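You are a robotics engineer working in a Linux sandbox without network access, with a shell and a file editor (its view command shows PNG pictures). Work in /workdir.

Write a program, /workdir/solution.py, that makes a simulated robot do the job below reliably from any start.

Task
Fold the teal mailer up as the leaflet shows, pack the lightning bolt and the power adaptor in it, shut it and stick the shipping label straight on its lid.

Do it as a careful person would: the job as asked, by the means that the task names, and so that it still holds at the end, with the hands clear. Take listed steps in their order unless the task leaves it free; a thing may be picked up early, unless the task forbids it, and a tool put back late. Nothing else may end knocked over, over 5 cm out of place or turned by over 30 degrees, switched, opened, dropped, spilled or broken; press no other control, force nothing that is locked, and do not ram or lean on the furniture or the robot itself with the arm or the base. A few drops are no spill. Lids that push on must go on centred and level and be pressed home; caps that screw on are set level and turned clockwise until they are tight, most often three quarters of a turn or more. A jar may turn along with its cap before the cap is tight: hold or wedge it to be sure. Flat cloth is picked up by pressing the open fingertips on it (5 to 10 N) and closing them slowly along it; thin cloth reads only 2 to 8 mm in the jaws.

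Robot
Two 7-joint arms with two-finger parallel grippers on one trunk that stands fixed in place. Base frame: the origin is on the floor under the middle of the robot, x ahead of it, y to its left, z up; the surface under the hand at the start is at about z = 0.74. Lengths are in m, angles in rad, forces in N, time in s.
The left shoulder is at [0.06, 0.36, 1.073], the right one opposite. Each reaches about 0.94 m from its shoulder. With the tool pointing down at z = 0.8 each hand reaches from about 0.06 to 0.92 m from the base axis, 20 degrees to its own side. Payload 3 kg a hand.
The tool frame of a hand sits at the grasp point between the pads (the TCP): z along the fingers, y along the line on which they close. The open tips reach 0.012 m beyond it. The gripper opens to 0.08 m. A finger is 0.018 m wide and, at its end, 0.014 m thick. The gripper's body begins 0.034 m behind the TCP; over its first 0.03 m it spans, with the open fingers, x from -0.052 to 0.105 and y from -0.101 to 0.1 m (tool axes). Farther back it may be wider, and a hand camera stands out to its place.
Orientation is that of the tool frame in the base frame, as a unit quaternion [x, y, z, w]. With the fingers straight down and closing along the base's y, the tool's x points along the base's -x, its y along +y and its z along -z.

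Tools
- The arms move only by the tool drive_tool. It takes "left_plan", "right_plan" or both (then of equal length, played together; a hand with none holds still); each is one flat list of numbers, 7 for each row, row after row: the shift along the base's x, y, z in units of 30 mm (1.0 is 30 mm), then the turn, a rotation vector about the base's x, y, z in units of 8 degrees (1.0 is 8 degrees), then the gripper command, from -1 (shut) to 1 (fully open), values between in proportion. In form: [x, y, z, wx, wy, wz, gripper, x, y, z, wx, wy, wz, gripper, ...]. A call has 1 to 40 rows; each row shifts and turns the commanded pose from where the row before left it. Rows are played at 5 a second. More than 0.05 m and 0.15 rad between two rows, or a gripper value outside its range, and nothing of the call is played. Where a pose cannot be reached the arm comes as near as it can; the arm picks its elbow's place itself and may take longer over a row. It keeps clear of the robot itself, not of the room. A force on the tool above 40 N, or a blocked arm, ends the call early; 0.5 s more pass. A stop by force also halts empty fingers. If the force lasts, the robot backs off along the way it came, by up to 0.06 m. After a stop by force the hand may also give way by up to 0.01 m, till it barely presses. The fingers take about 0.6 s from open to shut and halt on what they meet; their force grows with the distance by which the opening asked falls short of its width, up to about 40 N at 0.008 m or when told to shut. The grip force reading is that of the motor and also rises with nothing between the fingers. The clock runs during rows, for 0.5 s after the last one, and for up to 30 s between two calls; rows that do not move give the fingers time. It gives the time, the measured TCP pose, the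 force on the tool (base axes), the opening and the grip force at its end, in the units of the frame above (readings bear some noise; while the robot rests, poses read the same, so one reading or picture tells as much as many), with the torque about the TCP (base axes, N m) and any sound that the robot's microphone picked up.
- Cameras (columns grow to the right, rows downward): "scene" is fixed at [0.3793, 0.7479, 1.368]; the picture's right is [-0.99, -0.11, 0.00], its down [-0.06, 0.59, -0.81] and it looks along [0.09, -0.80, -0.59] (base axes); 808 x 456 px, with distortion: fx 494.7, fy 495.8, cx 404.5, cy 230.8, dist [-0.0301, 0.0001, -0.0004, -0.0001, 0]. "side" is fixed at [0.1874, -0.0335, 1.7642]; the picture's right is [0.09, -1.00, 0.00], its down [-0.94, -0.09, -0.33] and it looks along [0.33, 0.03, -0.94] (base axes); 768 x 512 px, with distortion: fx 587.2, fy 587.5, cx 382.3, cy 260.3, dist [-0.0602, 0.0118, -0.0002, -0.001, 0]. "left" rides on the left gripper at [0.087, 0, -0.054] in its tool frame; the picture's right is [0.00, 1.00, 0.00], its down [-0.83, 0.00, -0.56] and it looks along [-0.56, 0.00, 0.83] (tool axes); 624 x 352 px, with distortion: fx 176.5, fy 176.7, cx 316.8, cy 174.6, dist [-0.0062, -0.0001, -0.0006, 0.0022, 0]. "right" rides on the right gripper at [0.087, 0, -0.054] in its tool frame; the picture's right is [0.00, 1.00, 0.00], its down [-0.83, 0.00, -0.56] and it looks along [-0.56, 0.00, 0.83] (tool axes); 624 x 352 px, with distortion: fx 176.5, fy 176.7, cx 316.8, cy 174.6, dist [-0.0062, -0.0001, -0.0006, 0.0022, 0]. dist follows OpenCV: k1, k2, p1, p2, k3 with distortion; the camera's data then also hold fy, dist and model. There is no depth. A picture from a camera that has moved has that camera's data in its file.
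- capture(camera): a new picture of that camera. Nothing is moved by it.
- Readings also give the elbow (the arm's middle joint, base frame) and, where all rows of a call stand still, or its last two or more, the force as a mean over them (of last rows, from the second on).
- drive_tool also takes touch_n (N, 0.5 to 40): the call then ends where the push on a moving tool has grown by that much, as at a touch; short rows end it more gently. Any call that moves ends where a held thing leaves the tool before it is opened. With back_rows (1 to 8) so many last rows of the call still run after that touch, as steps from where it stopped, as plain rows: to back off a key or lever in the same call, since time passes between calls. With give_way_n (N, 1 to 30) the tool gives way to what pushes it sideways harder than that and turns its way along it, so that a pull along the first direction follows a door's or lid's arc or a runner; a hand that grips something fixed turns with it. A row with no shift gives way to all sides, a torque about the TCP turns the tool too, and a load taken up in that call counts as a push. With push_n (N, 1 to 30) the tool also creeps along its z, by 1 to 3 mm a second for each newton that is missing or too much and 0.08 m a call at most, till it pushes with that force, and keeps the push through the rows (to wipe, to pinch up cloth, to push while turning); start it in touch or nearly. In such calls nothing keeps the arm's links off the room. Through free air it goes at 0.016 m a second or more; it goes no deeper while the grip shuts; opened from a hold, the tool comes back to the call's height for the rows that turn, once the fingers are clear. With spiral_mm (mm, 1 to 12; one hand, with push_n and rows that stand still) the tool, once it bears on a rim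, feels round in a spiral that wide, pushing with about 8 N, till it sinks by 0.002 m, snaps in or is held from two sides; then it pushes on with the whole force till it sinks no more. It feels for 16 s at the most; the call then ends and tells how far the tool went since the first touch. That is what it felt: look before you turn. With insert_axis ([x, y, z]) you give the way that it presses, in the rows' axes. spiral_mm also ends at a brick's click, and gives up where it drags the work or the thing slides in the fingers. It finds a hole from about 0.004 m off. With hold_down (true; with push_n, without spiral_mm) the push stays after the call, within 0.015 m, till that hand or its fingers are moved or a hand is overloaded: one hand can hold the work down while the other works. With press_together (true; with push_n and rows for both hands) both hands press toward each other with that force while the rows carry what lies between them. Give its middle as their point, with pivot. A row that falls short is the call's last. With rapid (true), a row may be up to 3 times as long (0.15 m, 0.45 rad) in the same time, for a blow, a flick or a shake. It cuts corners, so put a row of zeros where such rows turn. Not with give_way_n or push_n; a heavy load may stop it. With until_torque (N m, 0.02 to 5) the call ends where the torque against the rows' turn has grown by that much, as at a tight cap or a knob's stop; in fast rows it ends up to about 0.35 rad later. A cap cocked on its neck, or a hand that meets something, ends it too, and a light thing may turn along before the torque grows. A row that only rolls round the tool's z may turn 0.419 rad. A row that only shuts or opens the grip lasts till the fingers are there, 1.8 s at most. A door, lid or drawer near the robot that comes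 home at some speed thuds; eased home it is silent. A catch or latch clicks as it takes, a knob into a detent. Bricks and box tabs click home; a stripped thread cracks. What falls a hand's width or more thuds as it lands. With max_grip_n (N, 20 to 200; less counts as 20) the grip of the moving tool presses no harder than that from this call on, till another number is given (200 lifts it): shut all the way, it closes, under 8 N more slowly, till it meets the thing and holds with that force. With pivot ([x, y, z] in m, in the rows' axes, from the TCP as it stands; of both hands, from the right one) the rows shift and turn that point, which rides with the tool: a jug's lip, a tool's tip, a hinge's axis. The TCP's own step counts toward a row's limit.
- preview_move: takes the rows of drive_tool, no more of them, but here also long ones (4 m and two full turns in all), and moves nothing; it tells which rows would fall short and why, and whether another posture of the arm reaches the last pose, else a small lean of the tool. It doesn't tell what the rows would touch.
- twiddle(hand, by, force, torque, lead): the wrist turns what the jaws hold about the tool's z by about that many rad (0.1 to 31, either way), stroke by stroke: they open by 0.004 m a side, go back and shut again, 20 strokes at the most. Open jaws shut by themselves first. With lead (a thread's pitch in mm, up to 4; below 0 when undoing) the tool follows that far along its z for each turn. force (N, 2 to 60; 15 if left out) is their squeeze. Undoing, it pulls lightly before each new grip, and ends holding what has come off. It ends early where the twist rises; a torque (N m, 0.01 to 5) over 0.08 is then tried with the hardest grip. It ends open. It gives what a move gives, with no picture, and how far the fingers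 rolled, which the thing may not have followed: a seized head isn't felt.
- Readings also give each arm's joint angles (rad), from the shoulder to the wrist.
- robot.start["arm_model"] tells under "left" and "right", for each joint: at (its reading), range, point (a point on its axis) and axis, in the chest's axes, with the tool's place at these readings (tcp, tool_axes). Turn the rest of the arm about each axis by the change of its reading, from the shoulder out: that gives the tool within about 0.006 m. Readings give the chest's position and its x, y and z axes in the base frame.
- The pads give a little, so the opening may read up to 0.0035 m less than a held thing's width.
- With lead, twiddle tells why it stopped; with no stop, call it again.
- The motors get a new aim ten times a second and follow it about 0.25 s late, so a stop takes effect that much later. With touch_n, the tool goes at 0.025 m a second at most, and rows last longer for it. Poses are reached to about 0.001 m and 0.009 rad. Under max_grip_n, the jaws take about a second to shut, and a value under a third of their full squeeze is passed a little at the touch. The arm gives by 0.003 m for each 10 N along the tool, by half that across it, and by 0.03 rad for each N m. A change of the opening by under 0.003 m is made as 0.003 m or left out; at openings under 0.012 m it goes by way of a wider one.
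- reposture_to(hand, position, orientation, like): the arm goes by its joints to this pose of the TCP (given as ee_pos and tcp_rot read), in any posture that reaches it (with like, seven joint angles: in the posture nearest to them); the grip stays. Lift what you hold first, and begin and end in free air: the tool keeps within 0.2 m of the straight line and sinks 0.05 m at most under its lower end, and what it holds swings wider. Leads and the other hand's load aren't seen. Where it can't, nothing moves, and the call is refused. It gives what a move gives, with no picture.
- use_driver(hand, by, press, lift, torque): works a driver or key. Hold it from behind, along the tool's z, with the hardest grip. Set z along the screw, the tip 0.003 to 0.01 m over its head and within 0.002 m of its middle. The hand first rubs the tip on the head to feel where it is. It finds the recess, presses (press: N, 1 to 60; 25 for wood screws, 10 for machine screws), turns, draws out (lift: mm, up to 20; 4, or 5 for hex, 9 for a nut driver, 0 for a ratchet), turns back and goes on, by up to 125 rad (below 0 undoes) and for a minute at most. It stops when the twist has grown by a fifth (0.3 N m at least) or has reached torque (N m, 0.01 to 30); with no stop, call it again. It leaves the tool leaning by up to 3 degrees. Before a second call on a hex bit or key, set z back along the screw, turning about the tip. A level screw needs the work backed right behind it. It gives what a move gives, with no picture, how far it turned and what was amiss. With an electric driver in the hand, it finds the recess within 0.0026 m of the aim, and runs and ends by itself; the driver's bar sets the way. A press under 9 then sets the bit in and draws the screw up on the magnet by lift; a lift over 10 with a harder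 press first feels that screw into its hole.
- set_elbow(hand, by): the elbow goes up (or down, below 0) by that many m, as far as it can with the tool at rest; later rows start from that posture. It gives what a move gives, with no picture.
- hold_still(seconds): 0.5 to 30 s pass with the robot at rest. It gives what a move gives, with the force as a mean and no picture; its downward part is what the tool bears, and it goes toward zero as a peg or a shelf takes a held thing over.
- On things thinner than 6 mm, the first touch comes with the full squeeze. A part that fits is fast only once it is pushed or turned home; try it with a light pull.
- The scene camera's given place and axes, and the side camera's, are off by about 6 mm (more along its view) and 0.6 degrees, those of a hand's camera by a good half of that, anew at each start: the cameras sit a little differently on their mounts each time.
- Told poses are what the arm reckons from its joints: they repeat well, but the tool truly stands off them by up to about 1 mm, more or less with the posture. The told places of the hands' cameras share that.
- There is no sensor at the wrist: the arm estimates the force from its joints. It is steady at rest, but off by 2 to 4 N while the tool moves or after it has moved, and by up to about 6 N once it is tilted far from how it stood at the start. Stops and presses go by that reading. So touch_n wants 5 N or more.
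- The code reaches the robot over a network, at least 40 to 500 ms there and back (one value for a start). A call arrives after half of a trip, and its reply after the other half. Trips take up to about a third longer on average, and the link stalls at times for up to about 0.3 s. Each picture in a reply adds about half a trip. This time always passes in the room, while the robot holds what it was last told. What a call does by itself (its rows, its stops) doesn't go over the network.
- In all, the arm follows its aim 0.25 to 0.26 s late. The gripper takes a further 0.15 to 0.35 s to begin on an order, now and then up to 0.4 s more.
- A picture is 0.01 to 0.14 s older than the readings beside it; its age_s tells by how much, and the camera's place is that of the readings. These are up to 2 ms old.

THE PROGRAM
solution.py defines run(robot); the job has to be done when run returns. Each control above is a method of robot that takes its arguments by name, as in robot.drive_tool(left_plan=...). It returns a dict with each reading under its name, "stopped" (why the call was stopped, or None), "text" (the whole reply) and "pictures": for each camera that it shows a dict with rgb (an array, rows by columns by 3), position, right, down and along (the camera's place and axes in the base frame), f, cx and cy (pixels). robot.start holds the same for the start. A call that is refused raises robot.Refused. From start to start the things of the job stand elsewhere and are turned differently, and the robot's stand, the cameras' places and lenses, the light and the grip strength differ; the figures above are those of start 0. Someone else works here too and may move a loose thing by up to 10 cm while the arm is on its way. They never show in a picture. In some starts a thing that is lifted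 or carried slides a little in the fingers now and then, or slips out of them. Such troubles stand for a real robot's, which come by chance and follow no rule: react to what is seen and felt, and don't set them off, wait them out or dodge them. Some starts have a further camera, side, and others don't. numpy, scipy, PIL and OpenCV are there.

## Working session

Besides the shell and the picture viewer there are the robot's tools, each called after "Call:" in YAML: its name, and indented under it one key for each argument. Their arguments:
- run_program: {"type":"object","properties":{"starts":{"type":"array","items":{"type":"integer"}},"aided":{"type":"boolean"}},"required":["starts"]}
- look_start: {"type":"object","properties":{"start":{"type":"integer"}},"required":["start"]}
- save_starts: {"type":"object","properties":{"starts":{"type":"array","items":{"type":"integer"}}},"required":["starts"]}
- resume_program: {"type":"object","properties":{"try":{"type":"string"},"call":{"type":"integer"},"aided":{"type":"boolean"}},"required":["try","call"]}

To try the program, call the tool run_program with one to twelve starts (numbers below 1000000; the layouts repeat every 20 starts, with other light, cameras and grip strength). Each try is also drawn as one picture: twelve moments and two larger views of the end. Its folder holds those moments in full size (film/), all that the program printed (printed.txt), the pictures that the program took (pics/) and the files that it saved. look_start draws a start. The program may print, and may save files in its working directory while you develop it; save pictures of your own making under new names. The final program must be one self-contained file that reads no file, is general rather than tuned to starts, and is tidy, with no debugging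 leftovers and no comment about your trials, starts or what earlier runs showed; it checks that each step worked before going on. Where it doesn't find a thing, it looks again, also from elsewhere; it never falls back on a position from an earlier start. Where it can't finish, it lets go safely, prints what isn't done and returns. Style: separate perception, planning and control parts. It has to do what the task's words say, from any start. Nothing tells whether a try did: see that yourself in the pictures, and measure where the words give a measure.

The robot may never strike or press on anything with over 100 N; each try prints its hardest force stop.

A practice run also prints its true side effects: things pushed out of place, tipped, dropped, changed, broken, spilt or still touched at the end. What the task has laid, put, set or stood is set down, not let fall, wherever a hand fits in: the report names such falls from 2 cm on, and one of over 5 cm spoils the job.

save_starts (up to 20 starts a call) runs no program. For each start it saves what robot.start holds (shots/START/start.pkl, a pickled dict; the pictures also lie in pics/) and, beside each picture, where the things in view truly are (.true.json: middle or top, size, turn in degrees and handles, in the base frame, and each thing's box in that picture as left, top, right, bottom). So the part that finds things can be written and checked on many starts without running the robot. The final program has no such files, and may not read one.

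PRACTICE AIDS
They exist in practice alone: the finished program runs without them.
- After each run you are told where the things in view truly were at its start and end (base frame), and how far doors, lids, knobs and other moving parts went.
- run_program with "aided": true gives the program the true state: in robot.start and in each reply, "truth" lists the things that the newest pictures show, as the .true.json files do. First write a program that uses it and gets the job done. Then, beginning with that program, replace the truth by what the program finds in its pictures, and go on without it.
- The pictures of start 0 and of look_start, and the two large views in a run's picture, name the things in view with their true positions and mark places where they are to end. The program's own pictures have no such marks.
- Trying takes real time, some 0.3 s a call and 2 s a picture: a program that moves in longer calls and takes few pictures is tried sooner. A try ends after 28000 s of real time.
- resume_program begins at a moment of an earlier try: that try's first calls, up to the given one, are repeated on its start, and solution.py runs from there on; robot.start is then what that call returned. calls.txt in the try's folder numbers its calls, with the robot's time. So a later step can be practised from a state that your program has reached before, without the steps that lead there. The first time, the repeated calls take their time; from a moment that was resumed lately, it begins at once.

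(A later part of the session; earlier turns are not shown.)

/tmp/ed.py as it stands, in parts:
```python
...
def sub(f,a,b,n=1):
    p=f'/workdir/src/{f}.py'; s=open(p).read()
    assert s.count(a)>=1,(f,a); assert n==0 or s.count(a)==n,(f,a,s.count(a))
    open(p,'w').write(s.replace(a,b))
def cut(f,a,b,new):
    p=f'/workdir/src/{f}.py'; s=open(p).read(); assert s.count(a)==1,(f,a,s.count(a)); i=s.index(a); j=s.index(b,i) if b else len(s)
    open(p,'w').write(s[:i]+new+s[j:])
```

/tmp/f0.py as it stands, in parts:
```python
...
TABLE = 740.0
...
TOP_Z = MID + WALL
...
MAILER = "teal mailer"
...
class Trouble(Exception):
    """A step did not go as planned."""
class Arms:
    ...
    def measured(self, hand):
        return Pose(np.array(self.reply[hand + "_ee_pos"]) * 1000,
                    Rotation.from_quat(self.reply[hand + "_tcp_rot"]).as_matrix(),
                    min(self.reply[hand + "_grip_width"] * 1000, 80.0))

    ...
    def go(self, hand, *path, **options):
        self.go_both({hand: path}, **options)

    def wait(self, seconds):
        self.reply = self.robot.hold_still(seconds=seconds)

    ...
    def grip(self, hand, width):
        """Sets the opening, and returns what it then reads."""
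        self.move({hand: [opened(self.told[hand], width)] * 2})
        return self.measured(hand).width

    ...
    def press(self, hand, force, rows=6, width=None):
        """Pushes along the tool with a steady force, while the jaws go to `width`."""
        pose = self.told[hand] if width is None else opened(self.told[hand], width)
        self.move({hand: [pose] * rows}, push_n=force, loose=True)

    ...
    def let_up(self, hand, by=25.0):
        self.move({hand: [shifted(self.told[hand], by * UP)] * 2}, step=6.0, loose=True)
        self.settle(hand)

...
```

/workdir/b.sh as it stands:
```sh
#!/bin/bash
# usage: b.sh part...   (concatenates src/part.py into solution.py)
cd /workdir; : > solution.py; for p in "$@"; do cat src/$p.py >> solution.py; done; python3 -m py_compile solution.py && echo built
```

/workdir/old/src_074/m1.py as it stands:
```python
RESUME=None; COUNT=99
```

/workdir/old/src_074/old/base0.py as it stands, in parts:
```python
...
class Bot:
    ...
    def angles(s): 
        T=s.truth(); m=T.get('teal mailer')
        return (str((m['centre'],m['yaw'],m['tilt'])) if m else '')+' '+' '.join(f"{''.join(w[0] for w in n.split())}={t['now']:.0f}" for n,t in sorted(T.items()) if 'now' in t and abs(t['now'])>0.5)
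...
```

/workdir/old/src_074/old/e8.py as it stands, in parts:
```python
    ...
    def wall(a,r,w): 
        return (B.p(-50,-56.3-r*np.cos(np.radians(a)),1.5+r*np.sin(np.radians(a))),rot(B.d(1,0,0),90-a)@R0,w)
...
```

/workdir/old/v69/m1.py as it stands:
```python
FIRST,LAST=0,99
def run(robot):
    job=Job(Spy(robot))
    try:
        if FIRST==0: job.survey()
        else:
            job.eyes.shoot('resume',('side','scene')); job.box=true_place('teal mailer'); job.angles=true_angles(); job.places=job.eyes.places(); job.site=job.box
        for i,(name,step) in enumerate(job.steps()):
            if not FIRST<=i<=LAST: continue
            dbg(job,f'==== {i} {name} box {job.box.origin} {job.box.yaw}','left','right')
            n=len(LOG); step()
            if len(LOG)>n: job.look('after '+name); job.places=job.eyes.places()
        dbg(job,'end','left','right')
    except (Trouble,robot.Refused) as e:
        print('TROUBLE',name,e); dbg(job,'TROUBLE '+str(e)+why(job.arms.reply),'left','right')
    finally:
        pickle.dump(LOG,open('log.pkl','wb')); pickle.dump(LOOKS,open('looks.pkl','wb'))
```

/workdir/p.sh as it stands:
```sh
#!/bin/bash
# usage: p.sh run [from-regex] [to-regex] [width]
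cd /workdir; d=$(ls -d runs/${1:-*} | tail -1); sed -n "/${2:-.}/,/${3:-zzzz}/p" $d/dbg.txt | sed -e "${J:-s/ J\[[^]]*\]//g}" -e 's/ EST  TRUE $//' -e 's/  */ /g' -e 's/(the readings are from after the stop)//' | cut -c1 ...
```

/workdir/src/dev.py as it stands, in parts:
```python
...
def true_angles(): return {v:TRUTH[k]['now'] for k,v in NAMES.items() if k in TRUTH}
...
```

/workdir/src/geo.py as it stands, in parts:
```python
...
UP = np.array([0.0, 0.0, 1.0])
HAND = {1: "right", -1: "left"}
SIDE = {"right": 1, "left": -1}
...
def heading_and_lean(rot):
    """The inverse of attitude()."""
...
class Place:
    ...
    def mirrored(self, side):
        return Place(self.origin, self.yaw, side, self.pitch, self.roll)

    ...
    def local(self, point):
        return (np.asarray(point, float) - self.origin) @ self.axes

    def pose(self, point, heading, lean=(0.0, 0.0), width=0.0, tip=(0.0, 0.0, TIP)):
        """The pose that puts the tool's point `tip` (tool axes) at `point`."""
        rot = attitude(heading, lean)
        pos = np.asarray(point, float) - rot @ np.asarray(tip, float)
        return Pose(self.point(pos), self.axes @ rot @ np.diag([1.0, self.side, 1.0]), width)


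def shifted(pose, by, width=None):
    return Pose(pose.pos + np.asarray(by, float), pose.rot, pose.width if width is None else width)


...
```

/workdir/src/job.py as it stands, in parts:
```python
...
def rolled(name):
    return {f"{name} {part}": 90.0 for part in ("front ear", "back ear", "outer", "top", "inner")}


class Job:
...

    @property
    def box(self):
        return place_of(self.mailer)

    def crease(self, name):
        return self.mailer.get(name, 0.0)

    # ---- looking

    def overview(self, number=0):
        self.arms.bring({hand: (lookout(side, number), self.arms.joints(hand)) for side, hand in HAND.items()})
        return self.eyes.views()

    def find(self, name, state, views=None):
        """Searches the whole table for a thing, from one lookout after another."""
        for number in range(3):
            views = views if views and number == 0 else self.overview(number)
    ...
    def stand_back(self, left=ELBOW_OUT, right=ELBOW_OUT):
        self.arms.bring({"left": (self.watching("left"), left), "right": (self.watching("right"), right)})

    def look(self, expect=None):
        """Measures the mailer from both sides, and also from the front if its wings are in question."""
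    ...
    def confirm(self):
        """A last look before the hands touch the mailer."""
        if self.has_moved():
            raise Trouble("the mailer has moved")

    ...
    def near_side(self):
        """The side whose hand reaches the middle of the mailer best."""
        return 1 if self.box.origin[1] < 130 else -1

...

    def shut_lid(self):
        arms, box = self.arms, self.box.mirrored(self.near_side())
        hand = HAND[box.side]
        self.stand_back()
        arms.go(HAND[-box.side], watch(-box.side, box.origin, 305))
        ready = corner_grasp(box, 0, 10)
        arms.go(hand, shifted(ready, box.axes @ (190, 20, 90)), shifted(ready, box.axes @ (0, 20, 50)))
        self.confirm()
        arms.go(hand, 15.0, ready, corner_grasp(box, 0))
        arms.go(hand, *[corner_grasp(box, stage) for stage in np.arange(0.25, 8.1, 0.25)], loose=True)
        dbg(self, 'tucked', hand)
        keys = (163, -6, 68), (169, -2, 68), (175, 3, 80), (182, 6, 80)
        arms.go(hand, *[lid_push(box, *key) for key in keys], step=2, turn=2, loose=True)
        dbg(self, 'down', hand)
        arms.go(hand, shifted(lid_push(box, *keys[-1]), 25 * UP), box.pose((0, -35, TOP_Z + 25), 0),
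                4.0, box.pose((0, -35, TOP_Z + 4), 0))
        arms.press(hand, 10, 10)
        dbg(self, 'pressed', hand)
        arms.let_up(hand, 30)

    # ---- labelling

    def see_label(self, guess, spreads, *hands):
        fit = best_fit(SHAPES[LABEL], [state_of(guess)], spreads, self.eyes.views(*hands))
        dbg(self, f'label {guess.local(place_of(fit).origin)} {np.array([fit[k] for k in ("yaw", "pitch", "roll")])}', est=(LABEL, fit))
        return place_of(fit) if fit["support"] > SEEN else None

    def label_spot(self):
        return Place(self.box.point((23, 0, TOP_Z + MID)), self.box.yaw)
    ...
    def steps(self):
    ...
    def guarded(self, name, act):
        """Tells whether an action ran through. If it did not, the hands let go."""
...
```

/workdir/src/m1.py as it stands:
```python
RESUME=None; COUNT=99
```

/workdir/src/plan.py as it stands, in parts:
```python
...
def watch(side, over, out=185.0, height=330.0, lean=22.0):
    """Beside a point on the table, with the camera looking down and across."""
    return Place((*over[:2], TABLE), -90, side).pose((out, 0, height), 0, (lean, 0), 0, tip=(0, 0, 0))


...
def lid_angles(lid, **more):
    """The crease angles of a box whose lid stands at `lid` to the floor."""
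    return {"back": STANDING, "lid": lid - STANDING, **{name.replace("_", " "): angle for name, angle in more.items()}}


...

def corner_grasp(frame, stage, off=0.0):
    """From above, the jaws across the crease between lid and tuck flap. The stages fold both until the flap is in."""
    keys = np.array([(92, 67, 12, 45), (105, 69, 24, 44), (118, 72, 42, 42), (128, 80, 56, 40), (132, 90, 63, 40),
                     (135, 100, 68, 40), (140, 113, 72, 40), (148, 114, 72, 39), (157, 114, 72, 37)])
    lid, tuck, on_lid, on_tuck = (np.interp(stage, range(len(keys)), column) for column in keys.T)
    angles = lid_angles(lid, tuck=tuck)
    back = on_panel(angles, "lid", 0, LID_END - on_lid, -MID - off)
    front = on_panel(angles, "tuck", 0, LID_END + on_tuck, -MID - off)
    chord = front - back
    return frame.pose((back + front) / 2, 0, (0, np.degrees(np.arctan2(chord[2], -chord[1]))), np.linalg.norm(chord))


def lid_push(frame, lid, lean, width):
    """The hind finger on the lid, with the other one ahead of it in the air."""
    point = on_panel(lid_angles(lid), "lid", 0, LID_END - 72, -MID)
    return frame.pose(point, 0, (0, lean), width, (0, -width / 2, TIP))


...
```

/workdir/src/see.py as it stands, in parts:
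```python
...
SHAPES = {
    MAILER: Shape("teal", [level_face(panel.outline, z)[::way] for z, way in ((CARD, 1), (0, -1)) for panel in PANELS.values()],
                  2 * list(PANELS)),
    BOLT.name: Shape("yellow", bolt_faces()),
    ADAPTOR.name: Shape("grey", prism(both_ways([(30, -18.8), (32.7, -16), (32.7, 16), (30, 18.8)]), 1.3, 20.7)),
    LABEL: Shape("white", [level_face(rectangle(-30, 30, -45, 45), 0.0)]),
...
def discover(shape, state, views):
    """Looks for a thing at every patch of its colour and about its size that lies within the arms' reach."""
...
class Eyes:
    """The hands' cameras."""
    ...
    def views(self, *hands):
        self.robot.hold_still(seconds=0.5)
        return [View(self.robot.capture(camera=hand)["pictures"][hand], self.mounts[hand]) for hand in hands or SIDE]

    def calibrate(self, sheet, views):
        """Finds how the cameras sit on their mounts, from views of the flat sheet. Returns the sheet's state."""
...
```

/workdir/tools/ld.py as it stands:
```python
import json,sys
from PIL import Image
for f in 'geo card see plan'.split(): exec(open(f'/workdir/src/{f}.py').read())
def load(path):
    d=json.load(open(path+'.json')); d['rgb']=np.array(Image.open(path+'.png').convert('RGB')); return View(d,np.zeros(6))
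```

View /workdir/view/a.png

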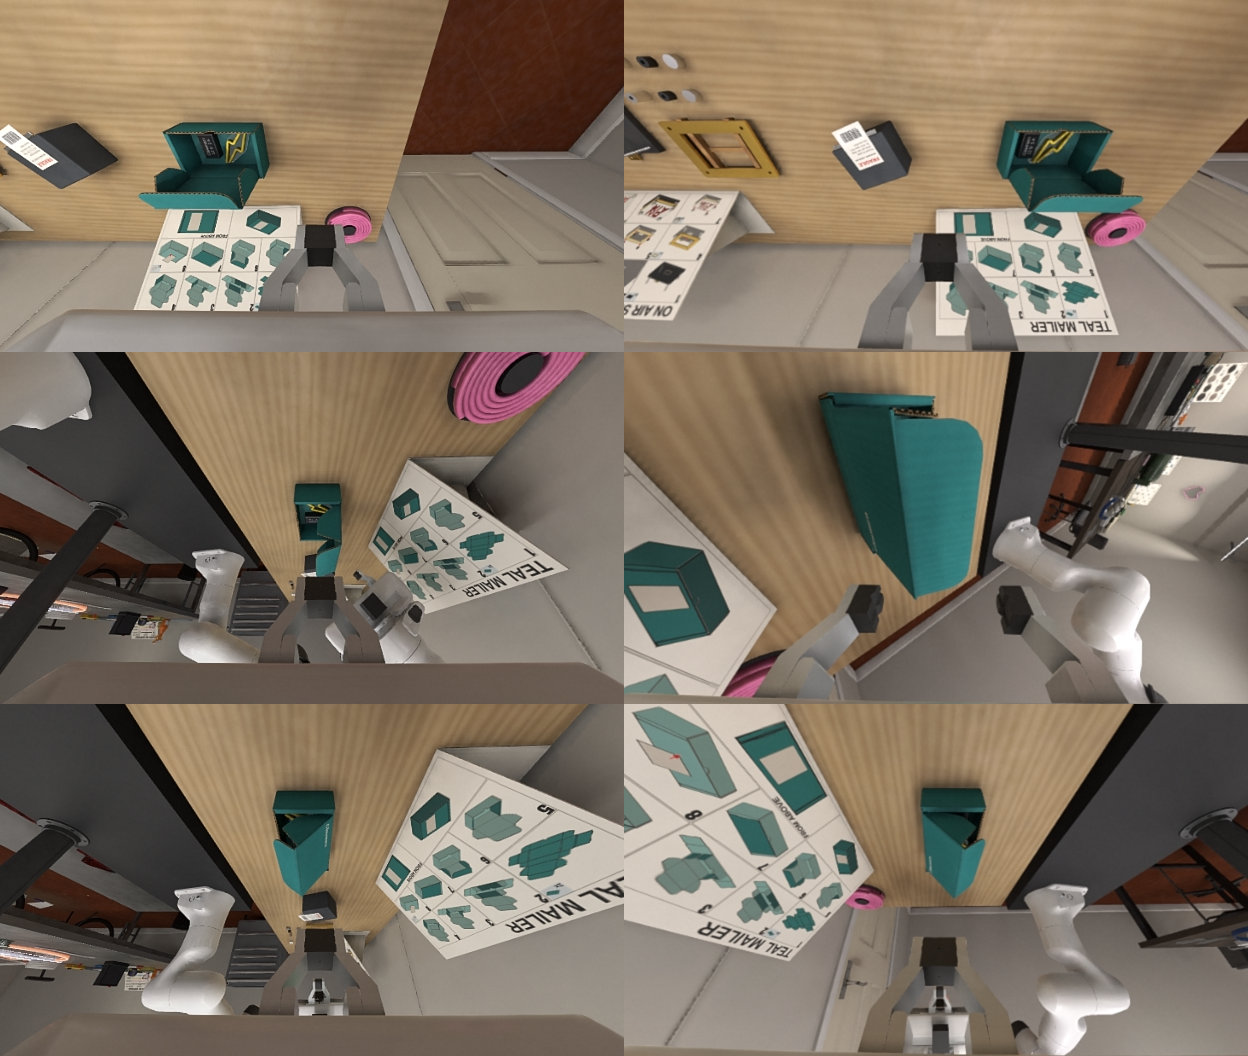

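```bash
cd /workdir; cat > tools/resf.py <<'EOF'
# usage: resf.py RUN  -> mounts of a final-build run, written to src/m1.py
exec(open('/workdir/tools/ld.py').read())
import glob
d=glob.glob('/workdir/runs/'+sys.argv[1]+'*')[0]
fs=[f[:-4] for f in sorted(glob.glob(d+'/pics/*.png')) if '/000_' not in f][:6]
class R: pass
eyes=Eyes(None); V=[]
for f in fs:
    v=load(f); v.mount=eyes.mounts[f.split('_')[-1]]; V.append(v)
s=discover(SHAPES[MAILER],{'z':TABLE},V[:2]); s=eyes.calibrate(s,V)
print(s['support'])
open('/workdir/src/m1.py','w').write(f'MOUNTS={ {h:m.round(3).tolist() for h,m in eyes.mounts.items()} }\n')
EOF
cat > src/t3.py <<'EOF'

def run(robot):
    job=Job(Spy(robot)); arms=job.arms
    try:
        for h in SIDE: job.eyes.mounts[h][:]=MOUNTS[h]
        job.eyes.views()
        m=TRUTH['teal mailer']; job.mailer={**true_angles(),'x':m['centre'][0]*1000,'y':m['centre'][1]*1000,'z':TABLE,'yaw':m['yaw']}
        job.locked={1,-1}; job.sites=True
        job.look({"left wing": 92.0, "right wing": 92.0})
        step=[s for s in job.steps() if s.name=='shutting the lid'][0]
        job.guarded(step.name,step.act); robot.capture(camera='scene'); job.look(step.expect)
    except Exception: dbg(job,"CRASH "+traceback.format_exc()[-400:])
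    finally:
        pickle.dump(LOG,open('log.pkl','wb'))
EOF
python3 tools/resf.py 086_start213; cat src/m1.py; cp src/job.py old/job_086.py; cp src/plan.py old/plan_086.py
cat tools/ed.py; python3 - <<'EOF'
s=open('/workdir/src/job.py').read()
a='''        arms.go(hand, *[corner_grasp(box, stage) for stage in np.arange(0.25, 8.1, 0.25)], loose=True)
'''
b='''        for q in range(8):
            arms.go(hand, *[corner_grasp(box, stage) for stage in np.arange(0.25, 1.1, 0.25) + q], loose=True)
            dbg(self, f'stage {q+1}', hand)
'''
s=s.replace(a,b)
a='''        arms.go(hand, *[lid_push(box, *key) for key in keys], step=2, turn=2, loose=True)
'''
b='''        for key in keys:
            arms.go(hand, lid_push(box, *key), step=2, turn=2, loose=True)
            dbg(self, f'key {key}', hand)
'''
s=s.replace(a,b)
open('/workdir/src/jobx.py','w').write(s)
EOF
./b.sh geo card see plan ctl jobx dev m1 t3; sed -n 490,512p runs/086_start213/calls.txt | tr '\n' ';'
```

```text
0.9333333333333333
MOUNTS={'right': [-0.188, 1.482, 8.091, -0.253, 0.19, 0.228], 'left': [0.125, 1.234, -6.123, -0.232, 0.087, -0.323]}
import re
def sub(f,a,b,n=1):
    p=f'/workdir/src/{f}.py'; s=open(p).read()
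    assert s.count(a)>=1,(f,a); assert n==0 or s.count(a)==n,(f,a,s.count(a))
    open(p,'w').write(s.replace(a,b))
def cut(f,a,b,new):
    p=f'/workdir/src/{f}.py'; s=open(p).read(); assert s.count(a)==1,(f,a,s.count(a)); i=s.index(a); j=s.index(b,i) if b else len(s)
    open(p,'w').write(s[:i]+new+s[j:])
built
490 1010.8 s capture;491 1011.0 s capture;492 1015.8 s drive_tool;493 1022.1 s drive_tool;494 1023.3 s hold_still;495 1023.5 s capture;496 1023.7 s capture;497 1026.6 s drive_tool;498 1030.1 s drive_tool;499 1033.8 s hold_still;500 1039.4 s drive_tool;501 1045.7 s drive_tool;502 1046.9 s hold_still;503 1047.0 s capture;504 1047.3 s capture;505 1050.9 s drive_tool;506 1052.0 s hold_still;507 1052.2 s capture;508 1052.4 s capture;509 1057.9 s drive_tool;510 1059.2 s drive_tool;511 1062.1 s drive_tool;512 1063.2 s hold_still;
```

Call:
resume_program:
  try: "086_start213"
  call: 501
  aided: true

```text
start 213: the program ran to its end; ended at 1070 s after 23 calls; force stops 1, the hardest at 40 N; side effects: none; picture: runs/087_start213/film.png
truly, at the start (base frame, m): teal mailer middle [0.335, -0.046, 0.741], turned -76.0 degrees; lightning bolt middle [0.588, 0.245, 0.748], turned 178.0 degrees; teal mailer inside top [0.339, -0.045, 0.743], turned -76.0 degrees; power adaptor middle [0.417, 0.265, 0.751], turned 141.0 degrees; shipping label middle [0.457, -0.395, 0.815], turned -69.0 degrees; label feeder middle [0.492, -0.381, 0.777], turned -69.0 degrees; teal mailer right inner wall middle [0.38, -0.235, 0.741], turned to 0.0 degrees (shut 90.0, open 0.0); teal mailer right wall top middle [0.372, -0.202, 0.741], turned to 0.0 degrees (shut 90.0, open 0.0); teal mailer right back ear middle [0.446, -0.138, 0.741], turned to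 0.0 degrees (shut 90.0, open 0.0); teal mailer left lid wing middle [0.48, 0.097, 0.741], turned to 0.0 degrees (shut 90.0, open 0.0); teal mailer right outer wall middle [0.364, -0.168, 0.741], turned to -0.0 degrees (shut 90.0, open 0.0); teal mailer right lid wing middle [0.529, -0.108, 0.741], turned to 0.0 degrees (shut 90.0, open 0.0); teal mailer left back ear middle [0.392, 0.086, 0.741], turned to 0.0 degrees (shut 90.0, open 0.0); teal mailer right front ear middle [0.278, -0.178, 0.741], turned to -0.0 degrees (shut 90.0, open 0.0); teal mailer left inner wall middle [0.289, 0.142, 0.741], turned to 0.0 degrees (shut 90.0, open 0.0); teal mailer tuck flap middle [0.585, 0.014, 0.741], turned to -0.0 degrees (shut 90.0, open 0.0)
truly, at the end (base frame, m): teal mailer middle [0.485, 0.005, 0.741], turned -91.0 degrees; lightning bolt middle [0.482, 0.027, 0.751], turned 135.0 degrees; teal mailer inside top [0.489, 0.005, 0.743], turned -91.0 degrees; power adaptor middle [0.478, -0.032, 0.754], turned 180.0 degrees; shipping label middle [0.457, -0.395, 0.815], turned -69.0 degrees; teal mailer tuck flap middle [0.507, 0.005, 0.923], turned to 66.1 degrees (shut 90.0, open 0.0); teal mailer left lid wing middle [0.515, 0.086, 0.858], turned to 93.8 degrees (shut 90.0, open 0.0); teal mailer right lid wing middle [0.514, -0.075, 0.858], turned to 94.6 degrees (shut 90.0, open 0.0); teal mailer lid middle [0.537, 0.005, 0.859], turned to 4.3 degrees (shut 90.0, open 0.0); teal mailer left wall top middle [0.485, 0.096, 0.805], turned to 87.2 degrees (shut 90.0, open 0.0); teal mailer right wall top middle [0.484, -0.085, 0.805], turned to 89.2 degrees (shut 90.0, open 0.0); teal mailer left back ear middle [0.517, 0.095, 0.772], turned to 89.5 degrees (shut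 90.0, open 0.0); teal mailer right back ear middle [0.515, -0.085, 0.772], turned to 89.5 degrees (shut 90.0, open 0.0); teal mailer left outer wall middle [0.485, 0.099, 0.773], turned to 89.6 degrees (shut 90.0, open 0.0); teal mailer left inner wall middle [0.485, 0.092, 0.774], turned to 92.1 degrees (shut 90.0, open 0.0); teal mailer right outer wall middle [0.484, -0.088, 0.773], turned to 89.6 degrees (shut 90.0, open 0.0)
truly, parts that move: teal mailer right inner wall turns from 90 (shut) to 0 (open) degrees: 0 at the start, -0.5 to 105.1 on the way, 90.1 at the end; teal mailer right wall top turns from 90 (shut) to 0 (open) degrees: 0 at the start, -0.7 to 98.1 on the way, 89.2 at the end; teal mailer right back ear turns from 90 (shut) to 0 (open) degrees: 0 at the start, -14.3 to 148.3 on the way, 89.5 at the end; teal mailer left lid wing turns from 90 (shut) to 0 (open) degrees: 0 at the start, -37.5 to 162.3 on the way, 93.8 at the end; teal mailer right outer wall turns from 90 (shut) to 0 (open) degrees: -0 at the start, -2.9 to 90.4 on the way, 89.6 at the end; teal mailer right lid wing turns from 90 (shut) to 0 (open) degrees: 0 at the start, -0.6 to 163.3 on the way, 94.6 at the end; teal mailer left back ear turns from 90 (shut) to 0 (open) degrees: 0 at the start, -14.3 to 153.4 on the way, 89.5 at the end; teal mailer right front ear turns from 90 (shut) to 0 (open) degrees: -0 at the start, -16 to 144 on the way, 89.5 at the end
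```

```bash
cd /workdir; ./p.sh '087*' . zzz 260
```

```text
1054 #12 look: sup 0.15 at(546,7,-90) err(61.0,1.6,1.1) EST lw=193 l=4 rw=135 t=66 TRUE lw=94 l=4 rw=95 t=66
1058 #16 find teal mailer 0: sup 0.11 at(644,-96,20) err(159.3,-101.3,111.3) EST lw=94 l=4 rw=95 t=66 TRUE lw=94 l=4 rw=95 t=66
1062 #20 find teal mailer 1: sup 0.16 at(527,132,-184) err(41.9,126.6,-93.5) EST lw=94 l=4 rw=95 t=66 TRUE lw=94 l=4 rw=95 t=66
1069 #24 find teal mailer 2: sup 0.45 at(448,6,93) err(-37.5,0.6,-176.4) EST lw=94 l=4 rw=95 t=66 TRUE lw=94 l=4 rw=95 t=66
1069 #24 CRASH job.look({"left wing": 92.0, "right wing": 92.0})
 ~~~~~~~~^^^^^^^^^^^^^^^^^^^^^^^^^^^^^^^^^^^^^^^^^
 File "solution.py", line 1203, in look
 self.mailer = self.find(MAILER, self.mailer)
 ~~~~~~~~~^^^^^^^^^^^^^^^^^^^^^
 File "solution.py", line 1160, in find
 raise Trouble(f"the {name} is nowhere to be seen")
<run_path>.Trouble: the teal mailer is nowhere to be seen
:
```

```bash
cd /workdir; sed -i "s/job.mailer={\*\*true_angles()/job.mailer={'front':88,'back':88,**rolled('left'),**rolled('right'),**true_angles()/" src/t3.py; ./b.sh geo card see plan ctl jobx dev m1 t3
```

```text
built
```

Call:
resume_program:
  try: "086_start213"
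  call: 501
  aided: true

```text
start 213: the program ran to its end; ended at 1097 s after 38 calls; force stops 0; side effects: none; picture: runs/088_start213/film.png
truly, at the start (base frame, m): teal mailer middle [0.335, -0.046, 0.741], turned -76.0 degrees; lightning bolt middle [0.588, 0.245, 0.748], turned 178.0 degrees; teal mailer inside top [0.339, -0.045, 0.743], turned -76.0 degrees; power adaptor middle [0.417, 0.265, 0.751], turned 141.0 degrees; shipping label middle [0.457, -0.395, 0.815], turned -69.0 degrees; label feeder middle [0.492, -0.381, 0.777], turned -69.0 degrees; teal mailer right inner wall middle [0.38, -0.235, 0.741], turned to 0.0 degrees (shut 90.0, open 0.0); teal mailer right wall top middle [0.372, -0.202, 0.741], turned to 0.0 degrees (shut 90.0, open 0.0); teal mailer right back ear middle [0.446, -0.138, 0.741], turned to 0.0 degrees (shut 90.0, open 0.0); teal mailer left lid wing middle [0.48, 0.097, 0.741], turned to 0.0 degrees (shut 90.0, open 0.0); teal mailer right outer wall middle [0.364, -0.168, 0.741], turned to -0.0 degrees (shut 90.0, open 0.0); teal mailer right lid wing middle [0.529, -0.108, 0.741], turned to 0.0 degrees (shut 90.0, open 0.0); teal mailer left back ear middle [0.392, 0.086, 0.741], turned to 0.0 degrees (shut 90.0, open 0.0); teal mailer right front ear middle [0.278, -0.178, 0.741], turned to -0.0 degrees (shut 90.0, open 0.0); teal mailer left inner wall middle [0.289, 0.142, 0.741], turned to 0.0 degrees (shut 90.0, open 0.0); teal mailer tuck flap middle [0.585, 0.014, 0.741], turned to -0.0 degrees (shut 90.0, open 0.0)
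truly, at the end (base frame, m): teal mailer middle [0.483, 0.005, 0.741], turned -91.0 degrees; lightning bolt middle [0.481, 0.028, 0.751], turned 135.0 degrees; teal mailer inside top [0.487, 0.005, 0.743], turned -91.0 degrees; power adaptor middle [0.477, -0.032, 0.754], turned 179.0 degrees; shipping label middle [0.457, -0.395, 0.815], turned -69.0 degrees; teal mailer right wall top middle [0.482, -0.085, 0.805], turned to 89.1 degrees (shut 90.0, open 0.0); teal mailer left wall top middle [0.484, 0.096, 0.805], turned to 86.9 degrees (shut 90.0, open 0.0); teal mailer right lid wing middle [0.483, -0.075, 0.781], turned to 94.4 degrees (shut 90.0, open 0.0); teal mailer left lid wing middle [0.485, 0.086, 0.781], turned to 93.6 degrees (shut 90.0, open 0.0); teal mailer right outer wall middle [0.482, -0.088, 0.773], turned to 89.6 degrees (shut 90.0, open 0.0); teal mailer right inner wall middle [0.482, -0.081, 0.774], turned to 90.3 degrees (shut 90.0, open 0.0); teal mailer left outer wall middle [0.484, 0.099, 0.773], turned to 89.6 degrees (shut 90.0, open 0.0); teal mailer left inner wall middle [0.484, 0.092, 0.774], turned to 92.4 degrees (shut 90.0, open 0.0); teal mailer lid middle [0.484, 0.005, 0.804], turned to 89.4 degrees (shut 90.0, open 0.0); teal mailer tuck flap middle [0.43, 0.006, 0.776], turned to 90.3 degrees (shut 90.0, open 0.0); teal mailer back wall middle [0.539, 0.005, 0.773], turned to 91.0 degrees (shut 90.0, open 0.0)
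truly, parts that move: teal mailer right inner wall turns from 90 (shut) to 0 (open) degrees: 0 at the start, 0 to 90.3 on the way, 90.3 at the end; teal mailer right wall top turns from 90 (shut) to 0 (open) degrees: 0 at the start, 0 to 89.2 on the way, 89.1 at the end; teal mailer right back ear turns from 90 (shut) to 0 (open) degrees: 0 at the start, 0 to 0 on the way, 0 at the end; teal mailer left lid wing turns from 90 (shut) to 0 (open) degrees: 0 at the start, 0 to 93.8 on the way, 93.6 at the end; teal mailer right outer wall turns from 90 (shut) to 0 (open) degrees: -0 at the start, -0 to 89.6 on the way, 89.6 at the end; teal mailer right lid wing turns from 90 (shut) to 0 (open) degrees: 0 at the start, 0 to 94.6 on the way, 94.4 at the end; teal mailer left back ear turns from 90 (shut) to 0 (open) degrees: 0 at the start, 0 to 0 on the way, 0 at the end; teal mailer right front ear turns from 90 (shut) to 0 (open) degrees: -0 at the start, -0 to -0 on the way, -0 at the end
```

```bash
cd /workdir; ./p.sh '088*' . zzz 260
```

```text
1054 #12 look: sup 0.85 at(486,7,-90) err(0.5,1.6,0.6) EST b=89 f=92 lw=95 l=5 rw=96 t=66 TRUE b=90 lw=94 l=4 rw=95 t=66
1065 #18 confirm: sup 0.84 at(485,7,-91) err(0.0,2.2,0.5) EST b=89 f=92 lw=95 l=5 rw=96 t=66 TRUE b=90 f=91 lw=94 l=4 rw=95 t=66
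1071 #20 stage 1: r[ -1.1 16.4 173.1] w59.2 F[ 2. -0.8 -0.9] box[ 2. -1. 2.] -90/0 b=91 f=91 lw=94 l=12 rw=94 t=73
1072 #21 stage 2: r[ -0.8 1. 152.7] w69.8 F[2.9 2.6 2.1] box[ 2. -1. 1.] -90/0 b=91 f=91 lw=94 l=23 rw=94 t=79
1074 #22 stage 3: r[ -1.1 -6. 133.1] w75.1 F[ 1.9 -0.2 3.8] box[ 2. -1. 1.] -90/0 b=91 f=91 lw=94 l=32 rw=94 t=89
1075 #23 stage 4: r[ -1.6 -6.5 123.7] w75.2 F[4.1 1.2 4. ] box[ 2. -1. 1.] -90/0 b=91 f=91 lw=94 l=36 rw=94 t=98
1076 #24 stage 5: r[ -1. -5.4 115.6] w75.2 F[2.8 0.8 4.2] box[ 2. -1. 1.] -90/0 b=91 f=91 lw=94 l=38 rw=94 t=106
1078 #25 stage 6: r[ -1.7 -4.9 108.2] w69.1 F[ 3.8 -4.8 8.1] box[ 1. -3. 2.] -91/0 b=91 f=91 lw=94 l=44 rw=94 t=116
1080 #26 stage 7: r[-1.3 -9. 99. ] w69.2 F[ 3.6 -1.8 7.5] box[ 2. -1. 1.] -91/0 b=91 f=91 lw=94 l=52 rw=94 t=117
1081 #27 stage 8: r[ -1.7 -12.7 89.8] w69.2 F[ 3.1 -2.2 9.4] box[ 1. -1. 1.] -91/0 b=91 f=91 lw=94 l=60 rw=94 t=117
1081 #27 tucked: r[ -1.7 -12.7 89.8] w69.2 F[ 3.1 -2.2 9.4] box[ 1. -1. 1.] -91/0 b=91 f=91 lw=94 l=60 rw=94 t=117
1083 #28 key (163, -6, 68): r[ -1.6 -13.4 88.7] w68.9 F[ 3.4 -2.6 11.7] box[ 2. -1. 1.] -91/0 b=91 f=91 lw=94 l=63 rw=94 t=116
1084 #29 key (169, -2, 68): r[ -1.6 -13.5 88.9] w69.2 F[ 2.5 -4.3 16.6] box[ 2. -1. 2.] -91/0 b=91 f=91 lw=94 l=67 rw=94 t=115
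1085 #30 key (175, 3, 80): r[ -0.8 -18.4 84.8] w80.0 F[ 2.7 -0.2 7.4] box[ 2. -2. 1.] -91/0 b=91 f=90 lw=94 l=80 rw=94 t=98
1086 #31 key (182, 6, 80): r[ -0.8 -18.2 83.4] w80.0 F[ 2.4 -0.3 8.9] box[ 2. -2. 1.] -91/0 b=91 f=89 lw=94 l=86 rw=94 t=93
1086 #31 down: r[ -0.8 -18.2 83.4] w80.0 F[ 2.4 -0.3 8.9] box[ 2. -2. 1.] -91/0 b=91 f=89 lw=94 l=86 rw=94 t=93
1091 #33 pressed: r[ -0.9 -34.4 77.8] w0.0 F[ 2.6 -1. 8.5] box[ 2. -2. 1.] -91/0 b=91 f=89 lw=94 l=89 rw=94 t=90
1096 #38 look: sup 0.92 at(485,7,-90) err(1.8,2.0,0.5) EST b=90 f=89 lw=95 l=122 rw=96 t=84 TRUE b=91 f=89 lw=94 l=89 rw=94 t=90
```

```bash
cd /workdir; python3 - <<'EOF'
exec(open('tools/ed.py').read())
cut('job','    def shut_lid(self):','    # ---- labelling','''    def tuck_in(self, box):
        """Folds the lid and its tuck flap between the jaws, until the end of the flap is behind the front wall."""
        arms, hand, least = self.arms, HAND[box.side], (self.lid_angle(), self.crease("tuck"))
        ready = corner_grasp(box, 0, least, 10)
        arms.go(hand, shifted(ready, box.axes @ (190, 20, 90)), shifted(ready, box.axes @ (0, 20, 50)))
        self.confirm()
        arms.go(hand, 15.0, ready, corner_grasp(box, 0, least))
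        arms.go(hand, *[corner_grasp(box, stage, least) for stage in np.arange(0.25, 8.1, 0.25)], loose=True)
        dbg(self, 'tucked', hand)
        arms.go(hand, lid_push(box, 163, -6, 68), lid_push(box, 167, -3, 68), step=2, turn=2, loose=True)
        dbg(self, 'in', hand)
        arms.grip(hand, 80)   # or the lid's end would wedge between the jaws
        dbg(self, 'opened', hand)
        arms.go(hand, lid_push(box, 175, 3, 80), lid_push(box, 182, 6, 80), step=2, turn=2, loose=True)
        dbg(self, 'down', hand)
        arms.go(hand, shifted(arms.told[hand], 25 * UP), box.pose((0, -35, TOP_Z + 25), 0))

    def shut_lid(self):
        arms, box = self.arms, self.box.mirrored(self.near_side())
        hand = HAND[box.side]
        self.stand_back()
        arms.go(HAND[-box.side], watch(-box.side, box.origin, 305))
        if self.lid_angle() < 150:
            self.tuck_in(box)
        else:
            arms.go(hand, box.pose((0, -35, TOP_Z + 70), 0))
        arms.go(hand, box.pose((0, -35, TOP_Z + 4), 0), step=4)
        arms.press(hand, 10, 10)
        dbg(self, 'pressed', hand)
        arms.let_up(hand, 30)

''')
sub('job','''    # ---- looking
''','''    def lid_angle(self):
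        return self.crease("back") + self.crease("lid")

    # ---- looking
''')
sub('plan','''def corner_grasp(frame, stage, off=0.0):
    """From above, the jaws across the crease between lid and tuck flap. The stages fold both until the flap is in."""''','''def corner_grasp(frame, stage, least, off=0.0):
    """From above, the jaws across the crease between lid and tuck flap. The stages fold both on from their `least` angles."""''')
sub('plan','''    angles = lid_angles(lid, tuck=tuck)
    back =''','''    angles = lid_angles(max(lid, least[0]), tuck=max(tuck, least[1]))
    back =''')
EOF
cat > src/t3.py <<'EOF'

def old_shut(self):
        arms, box = self.arms, self.box.mirrored(self.near_side())
        hand = HAND[box.side]; L=(0,0)
        self.stand_back()
        arms.go(HAND[-box.side], watch(-box.side, box.origin, 305))
        ready = corner_grasp(box, 0, L, 10)
        arms.go(hand, shifted(ready, box.axes @ (190, 20, 90)), shifted(ready, box.axes @ (0, 20, 50)))
        self.confirm()
        arms.go(hand, 15.0, ready, corner_grasp(box, 0, L))
        arms.go(hand, *[corner_grasp(box, stage, L) for stage in np.arange(0.25, 8.1, 0.25)], loose=True)
        dbg(self, 'tucked', hand)
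        keys = (163, -6, 68), (169, -2, 68), (175, 3, 80), (182, 6, 80)
        arms.go(hand, *[lid_push(box, *key) for key in keys], step=2, turn=2, loose=True)
        dbg(self, 'down', hand)
        raise Trouble('no stop')

def run(robot):
    job=Job(Spy(robot)); arms=job.arms
    try:
        for h in SIDE: job.eyes.mounts[h][:]=MOUNTS[h]
        job.eyes.views()
        m=TRUTH['teal mailer']; job.mailer={'front':88,'back':88,**rolled('left'),**rolled('right'),**true_angles(),'x':m['centre'][0]*1000,'y':m['centre'][1]*1000,'z':TABLE,'yaw':m['yaw']}
        job.locked={1,-1}; job.sites=True
        job.look({"left wing": 92.0, "right wing": 92.0})
        step=[s for s in job.steps() if s.name=='shutting the lid'][0]
        if OLD: job.guarded(step.name,lambda: old_shut(job)); robot.capture(camera='scene'); job.look(step.expect)
        for job.attempt in range(2):
            if step.done(): break
            job.guarded(step.name,step.act); robot.capture(camera='scene'); job.look(step.expect)
    except Exception: dbg(job,"CRASH "+traceback.format_exc()[-400:])
    finally:
        pickle.dump(LOG,open('log.pkl','wb'))
EOF
echo "OLD=True" >> src/m1.py; ./b.sh geo card see plan ctl job dev m1 t3
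```

```text
built
```

Call:
resume_program:
  try: "086_start213"
  call: 501
  aided: true

```text
start 213: the program ran to its end; ended at 1086 s after 27 calls; force stops 0; side effects: none; picture: runs/089_start213/film.png
truly, at the start (base frame, m): teal mailer middle [0.335, -0.046, 0.741], turned -76.0 degrees; lightning bolt middle [0.588, 0.245, 0.748], turned 178.0 degrees; teal mailer inside top [0.339, -0.045, 0.743], turned -76.0 degrees; power adaptor middle [0.417, 0.265, 0.751], turned 141.0 degrees; shipping label middle [0.457, -0.395, 0.815], turned -69.0 degrees; label feeder middle [0.492, -0.381, 0.777], turned -69.0 degrees; teal mailer right inner wall middle [0.38, -0.235, 0.741], turned to 0.0 degrees (shut 90.0, open 0.0); teal mailer right wall top middle [0.372, -0.202, 0.741], turned to 0.0 degrees (shut 90.0, open 0.0); teal mailer right back ear middle [0.446, -0.138, 0.741], turned to 0.0 degrees (shut 90.0, open 0.0); teal mailer left lid wing middle [0.48, 0.097, 0.741], turned to 0.0 degrees (shut 90.0, open 0.0); teal mailer right outer wall middle [0.364, -0.168, 0.741], turned to -0.0 degrees (shut 90.0, open 0.0); teal mailer right lid wing middle [0.529, -0.108, 0.741], turned to 0.0 degrees (shut 90.0, open 0.0); teal mailer left back ear middle [0.392, 0.086, 0.741], turned to 0.0 degrees (shut 90.0, open 0.0); teal mailer right front ear middle [0.278, -0.178, 0.741], turned to -0.0 degrees (shut 90.0, open 0.0); teal mailer left inner wall middle [0.289, 0.142, 0.741], turned to 0.0 degrees (shut 90.0, open 0.0); teal mailer tuck flap middle [0.585, 0.014, 0.741], turned to -0.0 degrees (shut 90.0, open 0.0)
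truly, at the end (base frame, m): teal mailer middle [0.483, 0.005, 0.741], turned -91.0 degrees; lightning bolt middle [0.481, 0.028, 0.751], turned 134.0 degrees; teal mailer inside top [0.487, 0.005, 0.743], turned -91.0 degrees; power adaptor middle [0.476, -0.032, 0.754], turned 179.0 degrees; shipping label middle [0.457, -0.395, 0.815], turned -69.0 degrees; teal mailer right wall top middle [0.482, -0.085, 0.805], turned to 89.1 degrees (shut 90.0, open 0.0); teal mailer left wall top middle [0.484, 0.096, 0.805], turned to 86.9 degrees (shut 90.0, open 0.0); teal mailer right lid wing middle [0.481, -0.075, 0.784], turned to 94.4 degrees (shut 90.0, open 0.0); teal mailer left lid wing middle [0.483, 0.086, 0.784], turned to 93.6 degrees (shut 90.0, open 0.0); teal mailer right outer wall middle [0.482, -0.088, 0.773], turned to 89.6 degrees (shut 90.0, open 0.0); teal mailer right inner wall middle [0.482, -0.081, 0.774], turned to 90.3 degrees (shut 90.0, open 0.0); teal mailer left outer wall middle [0.484, 0.099, 0.773], turned to 89.6 degrees (shut 90.0, open 0.0); teal mailer left inner wall middle [0.484, 0.092, 0.774], turned to 92.5 degrees (shut 90.0, open 0.0); teal mailer lid middle [0.483, 0.005, 0.807], turned to 86.4 degrees (shut 90.0, open 0.0); teal mailer tuck flap middle [0.429, 0.006, 0.781], turned to 93.1 degrees (shut 90.0, open 0.0); teal mailer back wall middle [0.539, 0.005, 0.773], turned to 91.2 degrees (shut 90.0, open 0.0)
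truly, parts that move: teal mailer right inner wall turns from 90 (shut) to 0 (open) degrees: 0 at the start, 0 to 90.3 on the way, 90.3 at the end; teal mailer right wall top turns from 90 (shut) to 0 (open) degrees: 0 at the start, 0 to 89.2 on the way, 89.1 at the end; teal mailer right back ear turns from 90 (shut) to 0 (open) degrees: 0 at the start, 0 to 0 on the way, 0 at the end; teal mailer left lid wing turns from 90 (shut) to 0 (open) degrees: 0 at the start, 0 to 93.8 on the way, 93.6 at the end; teal mailer right outer wall turns from 90 (shut) to 0 (open) degrees: -0 at the start, -0 to 89.6 on the way, 89.6 at the end; teal mailer right lid wing turns from 90 (shut) to 0 (open) degrees: 0 at the start, 0 to 94.6 on the way, 94.4 at the end; teal mailer left back ear turns from 90 (shut) to 0 (open) degrees: 0 at the start, 0 to 0 on the way, 0 at the end; teal mailer right front ear turns from 90 (shut) to 0 (open) degrees: -0 at the start, -0 to -0 on the way, -0 at the end
Trouble in shutting the lid: no stop
```

```bash
cd /workdir; ./p.sh '089*' . zzz 230
```

```text
1054 #12 look: sup 0.86 at(485,7,-90) err(0.5,1.5,0.5) EST b=89 f=92 lw=94 l=5 rw=96 t=66 TRUE b=90 lw=94 l=4 rw=95 t=66
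1065 #18 confirm: sup 0.88 at(485,7,-91) err(-0.1,2.0,0.5) EST b=89 f=92 lw=94 l=5 rw=96 t=66 TRUE b=90 f=91 lw=94 l=4 rw=95 t=66
1076 #20 tucked: r[ -1.8 -12.8 89.6] w69.3 F[0.1 0. 7.4] box[ 1. -0. 1.] -91/0 b=91 f=91 lw=94 l=60 rw=94 t=117
1078 #21 down: r[ -1.4 -18.6 83.5] w79.6 F[ 1. -1.3 7.2] box[ 2. -2. 1.] -91/0 b=91 f=89 lw=94 l=86 rw=94 t=93
1078 #21 TROUBLE no stop: l[-304.7 -3.5 330. ] w0.0 F[-1. 1.2 -0.5] r[ -1.4 -18.6 83.5] w79.6 F[ 1. -1.3 7.2] box[ 2. -2. 1.] -91/0 b=91 f=89 lw=94 l=86 rw=94 t=93
1084 #27 look: sup 0.88 at(484,7,-91) err(1.0,2.0,0.5) EST b=91 f=89 lw=94 l=81 rw=96 t=132 TRUE b=91 f=89 lw=94 l=86 rw=94 t=93
```

```bash
cd /workdir; cat > src/t4.py <<'EOF'

def run(robot):
    job=Job(Spy(robot)); arms=job.arms
    try:
        m=TRUTH['teal mailer']; job.mailer={'x':m['centre'][0]*1000,'y':m['centre'][1]*1000,'z':TABLE,'yaw':m['yaw']}
        dbg(job,'now '+str(robot.start.get('stopped')),'right')
        p=arms.measured('right'); 
        q=corner_grasp(job.box,8,(0,0)); dbg(job,f'ideal {job.box.local(q.pos)} {q.width:.1f} lean {heading_and_lean(job.box.axes.T@p.rot)} {heading_and_lean(job.box.axes.T@q.rot)}')
        robot.capture(camera='scene'); robot.capture(camera='left'); robot.capture(camera='right'); arms.wait(0.5); dbg(job,'now','right')
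        for t in TRUTH.values(): dbg(job,str({k:t[k] for k in t if k in('name','centre','now','yaw')}))
    except Exception: dbg(job,"CRASH "+traceback.format_exc()[-400:])
EOF
./b.sh geo card see plan ctl job dev m1 t4
```

```text
built
```

Call:
resume_program:
  try: "086_start213"
  call: 516
  aided: true

```text
start 213: the program ran to its end; ended at 1075 s after 4 calls; force stops 0; side effects: order box lid is still touched; order box flap is still touched; picture: runs/090_start213/film.png
truly, at the start (base frame, m): teal mailer middle [0.335, -0.046, 0.741], turned -76.0 degrees; lightning bolt middle [0.588, 0.245, 0.748], turned 178.0 degrees; teal mailer inside top [0.339, -0.045, 0.743], turned -76.0 degrees; power adaptor middle [0.417, 0.265, 0.751], turned 141.0 degrees; shipping label middle [0.457, -0.395, 0.815], turned -69.0 degrees; label feeder middle [0.492, -0.381, 0.777], turned -69.0 degrees; teal mailer right inner wall middle [0.38, -0.235, 0.741], turned to 0.0 degrees (shut 90.0, open 0.0); teal mailer right wall top middle [0.372, -0.202, 0.741], turned to 0.0 degrees (shut 90.0, open 0.0); teal mailer right back ear middle [0.446, -0.138, 0.741], turned to 0.0 degrees (shut 90.0, open 0.0); teal mailer left lid wing middle [0.48, 0.097, 0.741], turned to 0.0 degrees (shut 90.0, open 0.0); teal mailer right outer wall middle [0.364, -0.168, 0.741], turned to -0.0 degrees (shut 90.0, open 0.0); teal mailer right lid wing middle [0.529, -0.108, 0.741], turned to 0.0 degrees (shut 90.0, open 0.0); teal mailer left back ear middle [0.392, 0.086, 0.741], turned to 0.0 degrees (shut 90.0, open 0.0); teal mailer right front ear middle [0.278, -0.178, 0.741], turned to -0.0 degrees (shut 90.0, open 0.0); teal mailer left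 inner wall middle [0.289, 0.142, 0.741], turned to 0.0 degrees (shut 90.0, open 0.0); teal mailer tuck flap middle [0.585, 0.014, 0.741], turned to -0.0 degrees (shut 90.0, open 0.0)
truly, at the end (base frame, m): teal mailer middle [0.48, 0.005, 0.741], turned -90.0 degrees; lightning bolt middle [0.477, 0.028, 0.751], turned 134.0 degrees; teal mailer inside top [0.484, 0.005, 0.743], turned -90.0 degrees; power adaptor middle [0.473, -0.032, 0.754], turned 180.0 degrees; shipping label middle [0.457, -0.395, 0.815], turned -69.0 degrees; teal mailer lid middle [0.486, 0.005, 0.83], turned to 61.4 degrees (shut 90.0, open 0.0); teal mailer tuck flap middle [0.44, 0.006, 0.827], turned to 121.5 degrees (shut 90.0, open 0.0); teal mailer front wall middle [0.424, 0.006, 0.773], turned to 90.6 degrees (shut 90.0, open 0.0); teal mailer left lid wing middle [0.476, 0.086, 0.809], turned to 93.6 degrees (shut 90.0, open 0.0); teal mailer right lid wing middle [0.475, -0.075, 0.809], turned to 94.4 degrees (shut 90.0, open 0.0); teal mailer back wall middle [0.536, 0.005, 0.773], turned to 91.2 degrees (shut 90.0, open 0.0); teal mailer left wall top middle [0.481, 0.095, 0.805], turned to 87.2 degrees (shut 90.0, open 0.0); teal mailer right wall top middle [0.479, -0.085, 0.805], turned to 89.2 degrees (shut 90.0, open 0.0); teal mailer left inner wall middle [0.481, 0.092, 0.774], turned to 92.1 degrees (shut 90.0, open 0.0); teal mailer right inner wall middle [0.479, -0.081, 0.774], turned to 90.1 degrees (shut 90.0, open 0.0); teal mailer left outer wall middle [0.481, 0.099, 0.773], turned to 89.6 degrees (shut 90.0, open 0.0)
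truly, parts that move: teal mailer right inner wall turns from 90 (shut) to 0 (open) degrees: 0 at the start, 0 to 90.1 on the way, 90.1 at the end; teal mailer right wall top turns from 90 (shut) to 0 (open) degrees: 0 at the start, 0 to 89.2 on the way, 89.2 at the end; teal mailer right back ear turns from 90 (shut) to 0 (open) degrees: 0 at the start, 0 to 0 on the way, 0 at the end; teal mailer left lid wing turns from 90 (shut) to 0 (open) degrees: 0 at the start, 0 to 93.8 on the way, 93.6 at the end; teal mailer right outer wall turns from 90 (shut) to 0 (open) degrees: -0 at the start, -0 to 89.6 on the way, 89.6 at the end; teal mailer right lid wing turns from 90 (shut) to 0 (open) degrees: 0 at the start, 0 to 94.6 on the way, 94.4 at the end; teal mailer left back ear turns from 90 (shut) to 0 (open) degrees: 0 at the start, 0 to 0 on the way, 0 at the end; teal mailer right front ear turns from 90 (shut) to 0 (open) degrees: -0 at the start, -0 to -0 on the way, -0 at the end
```

```bash
cd /workdir; ./p.sh '090*' . zzz 230; ls runs/090*/pics | tail
```

```text
1073 #1 now None: r[-0.8 -8.4 87. ] w69.0 F[ 2.9 -0.6 8.9] box[0. 0. 1.] -90/0 b=91 f=91 lw=94 l=61 rw=94 t=122
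1073 #1 ideal [ -0. -12.4 87.6] 68.5 lean (np.float64(-0.16254110946755018), array([ 0.1, -8.7])) (np.float64(0.0), array([-0. , -8.6])):
1075 #2 now: r[-0.8 -8.5 86.9] w69.1 F[ 2.2 -0.2 8.3] box[0. 0. 1.] -90/0 b=91 f=91 lw=94 l=61 rw=94 t=122
1075 #2 {'name': 'teal mailer', 'centre': [0.48, 0.005, 0.741], 'yaw': -90.0}:
1075 #2 {'name': 'lightning bolt', 'centre': [0.477, 0.028, 0.751], 'yaw': 134.0}:
1075 #2 {'name': 'teal mailer inside', 'yaw': -90.0}:
1075 #2 {'name': 'power adaptor', 'centre': [0.473, -0.032, 0.754], 'yaw': 180.0}:
1075 #2 {'name': 'shipping label', 'centre': [0.457, -0.395, 0.815], 'yaw': -69.0}:
1075 #2 {'name': 'teal mailer lid', 'centre': [0.486, 0.005, 0.83], 'now': 61.4}:
1075 #2 {'name': 'teal mailer tuck flap', 'centre': [0.44, 0.006, 0.827], 'now': 121.5}:
1075 #2 {'name': 'teal mailer front wall', 'centre': [0.424, 0.006, 0.773], 'now': 90.6}:
1075 #2 {'name': 'teal mailer left lid wing', 'centre': [0.476, 0.086, 0.809], 'now': 93.6}:
1075 #2 {'name': 'teal mailer right lid wing', 'centre': [0.475, -0.075, 0.809], 'now': 94.4}:
1075 #2 {'name': 'teal mailer back wall', 'centre': [0.536, 0.005, 0.773], 'now': 91.2}:
1075 #2 {'name': 'teal mailer left wall top', 'centre': [0.481, 0.095, 0.805], 'now': 87.2}:
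1075 #2 {'name': 'teal mailer right wall top', 'centre': [0.479, -0.085, 0.805], 'now': 89.2}:
1075 #2 {'name': 'teal mailer left inner wall', 'centre': [0.481, 0.092, 0.774], 'now': 92.1}:
1075 #2 {'name': 'teal mailer right inner wall', 'centre': [0.479, -0.081, 0.774], 'now': 90.1}:
1075 #2 {'name': 'teal mailer left outer wall', 'centre': [0.481, 0.099, 0.773], 'now': 89.6}:
575_scene.json
575_scene.png
576_left.json
576_left.png
577_right.json
577_right.png
```

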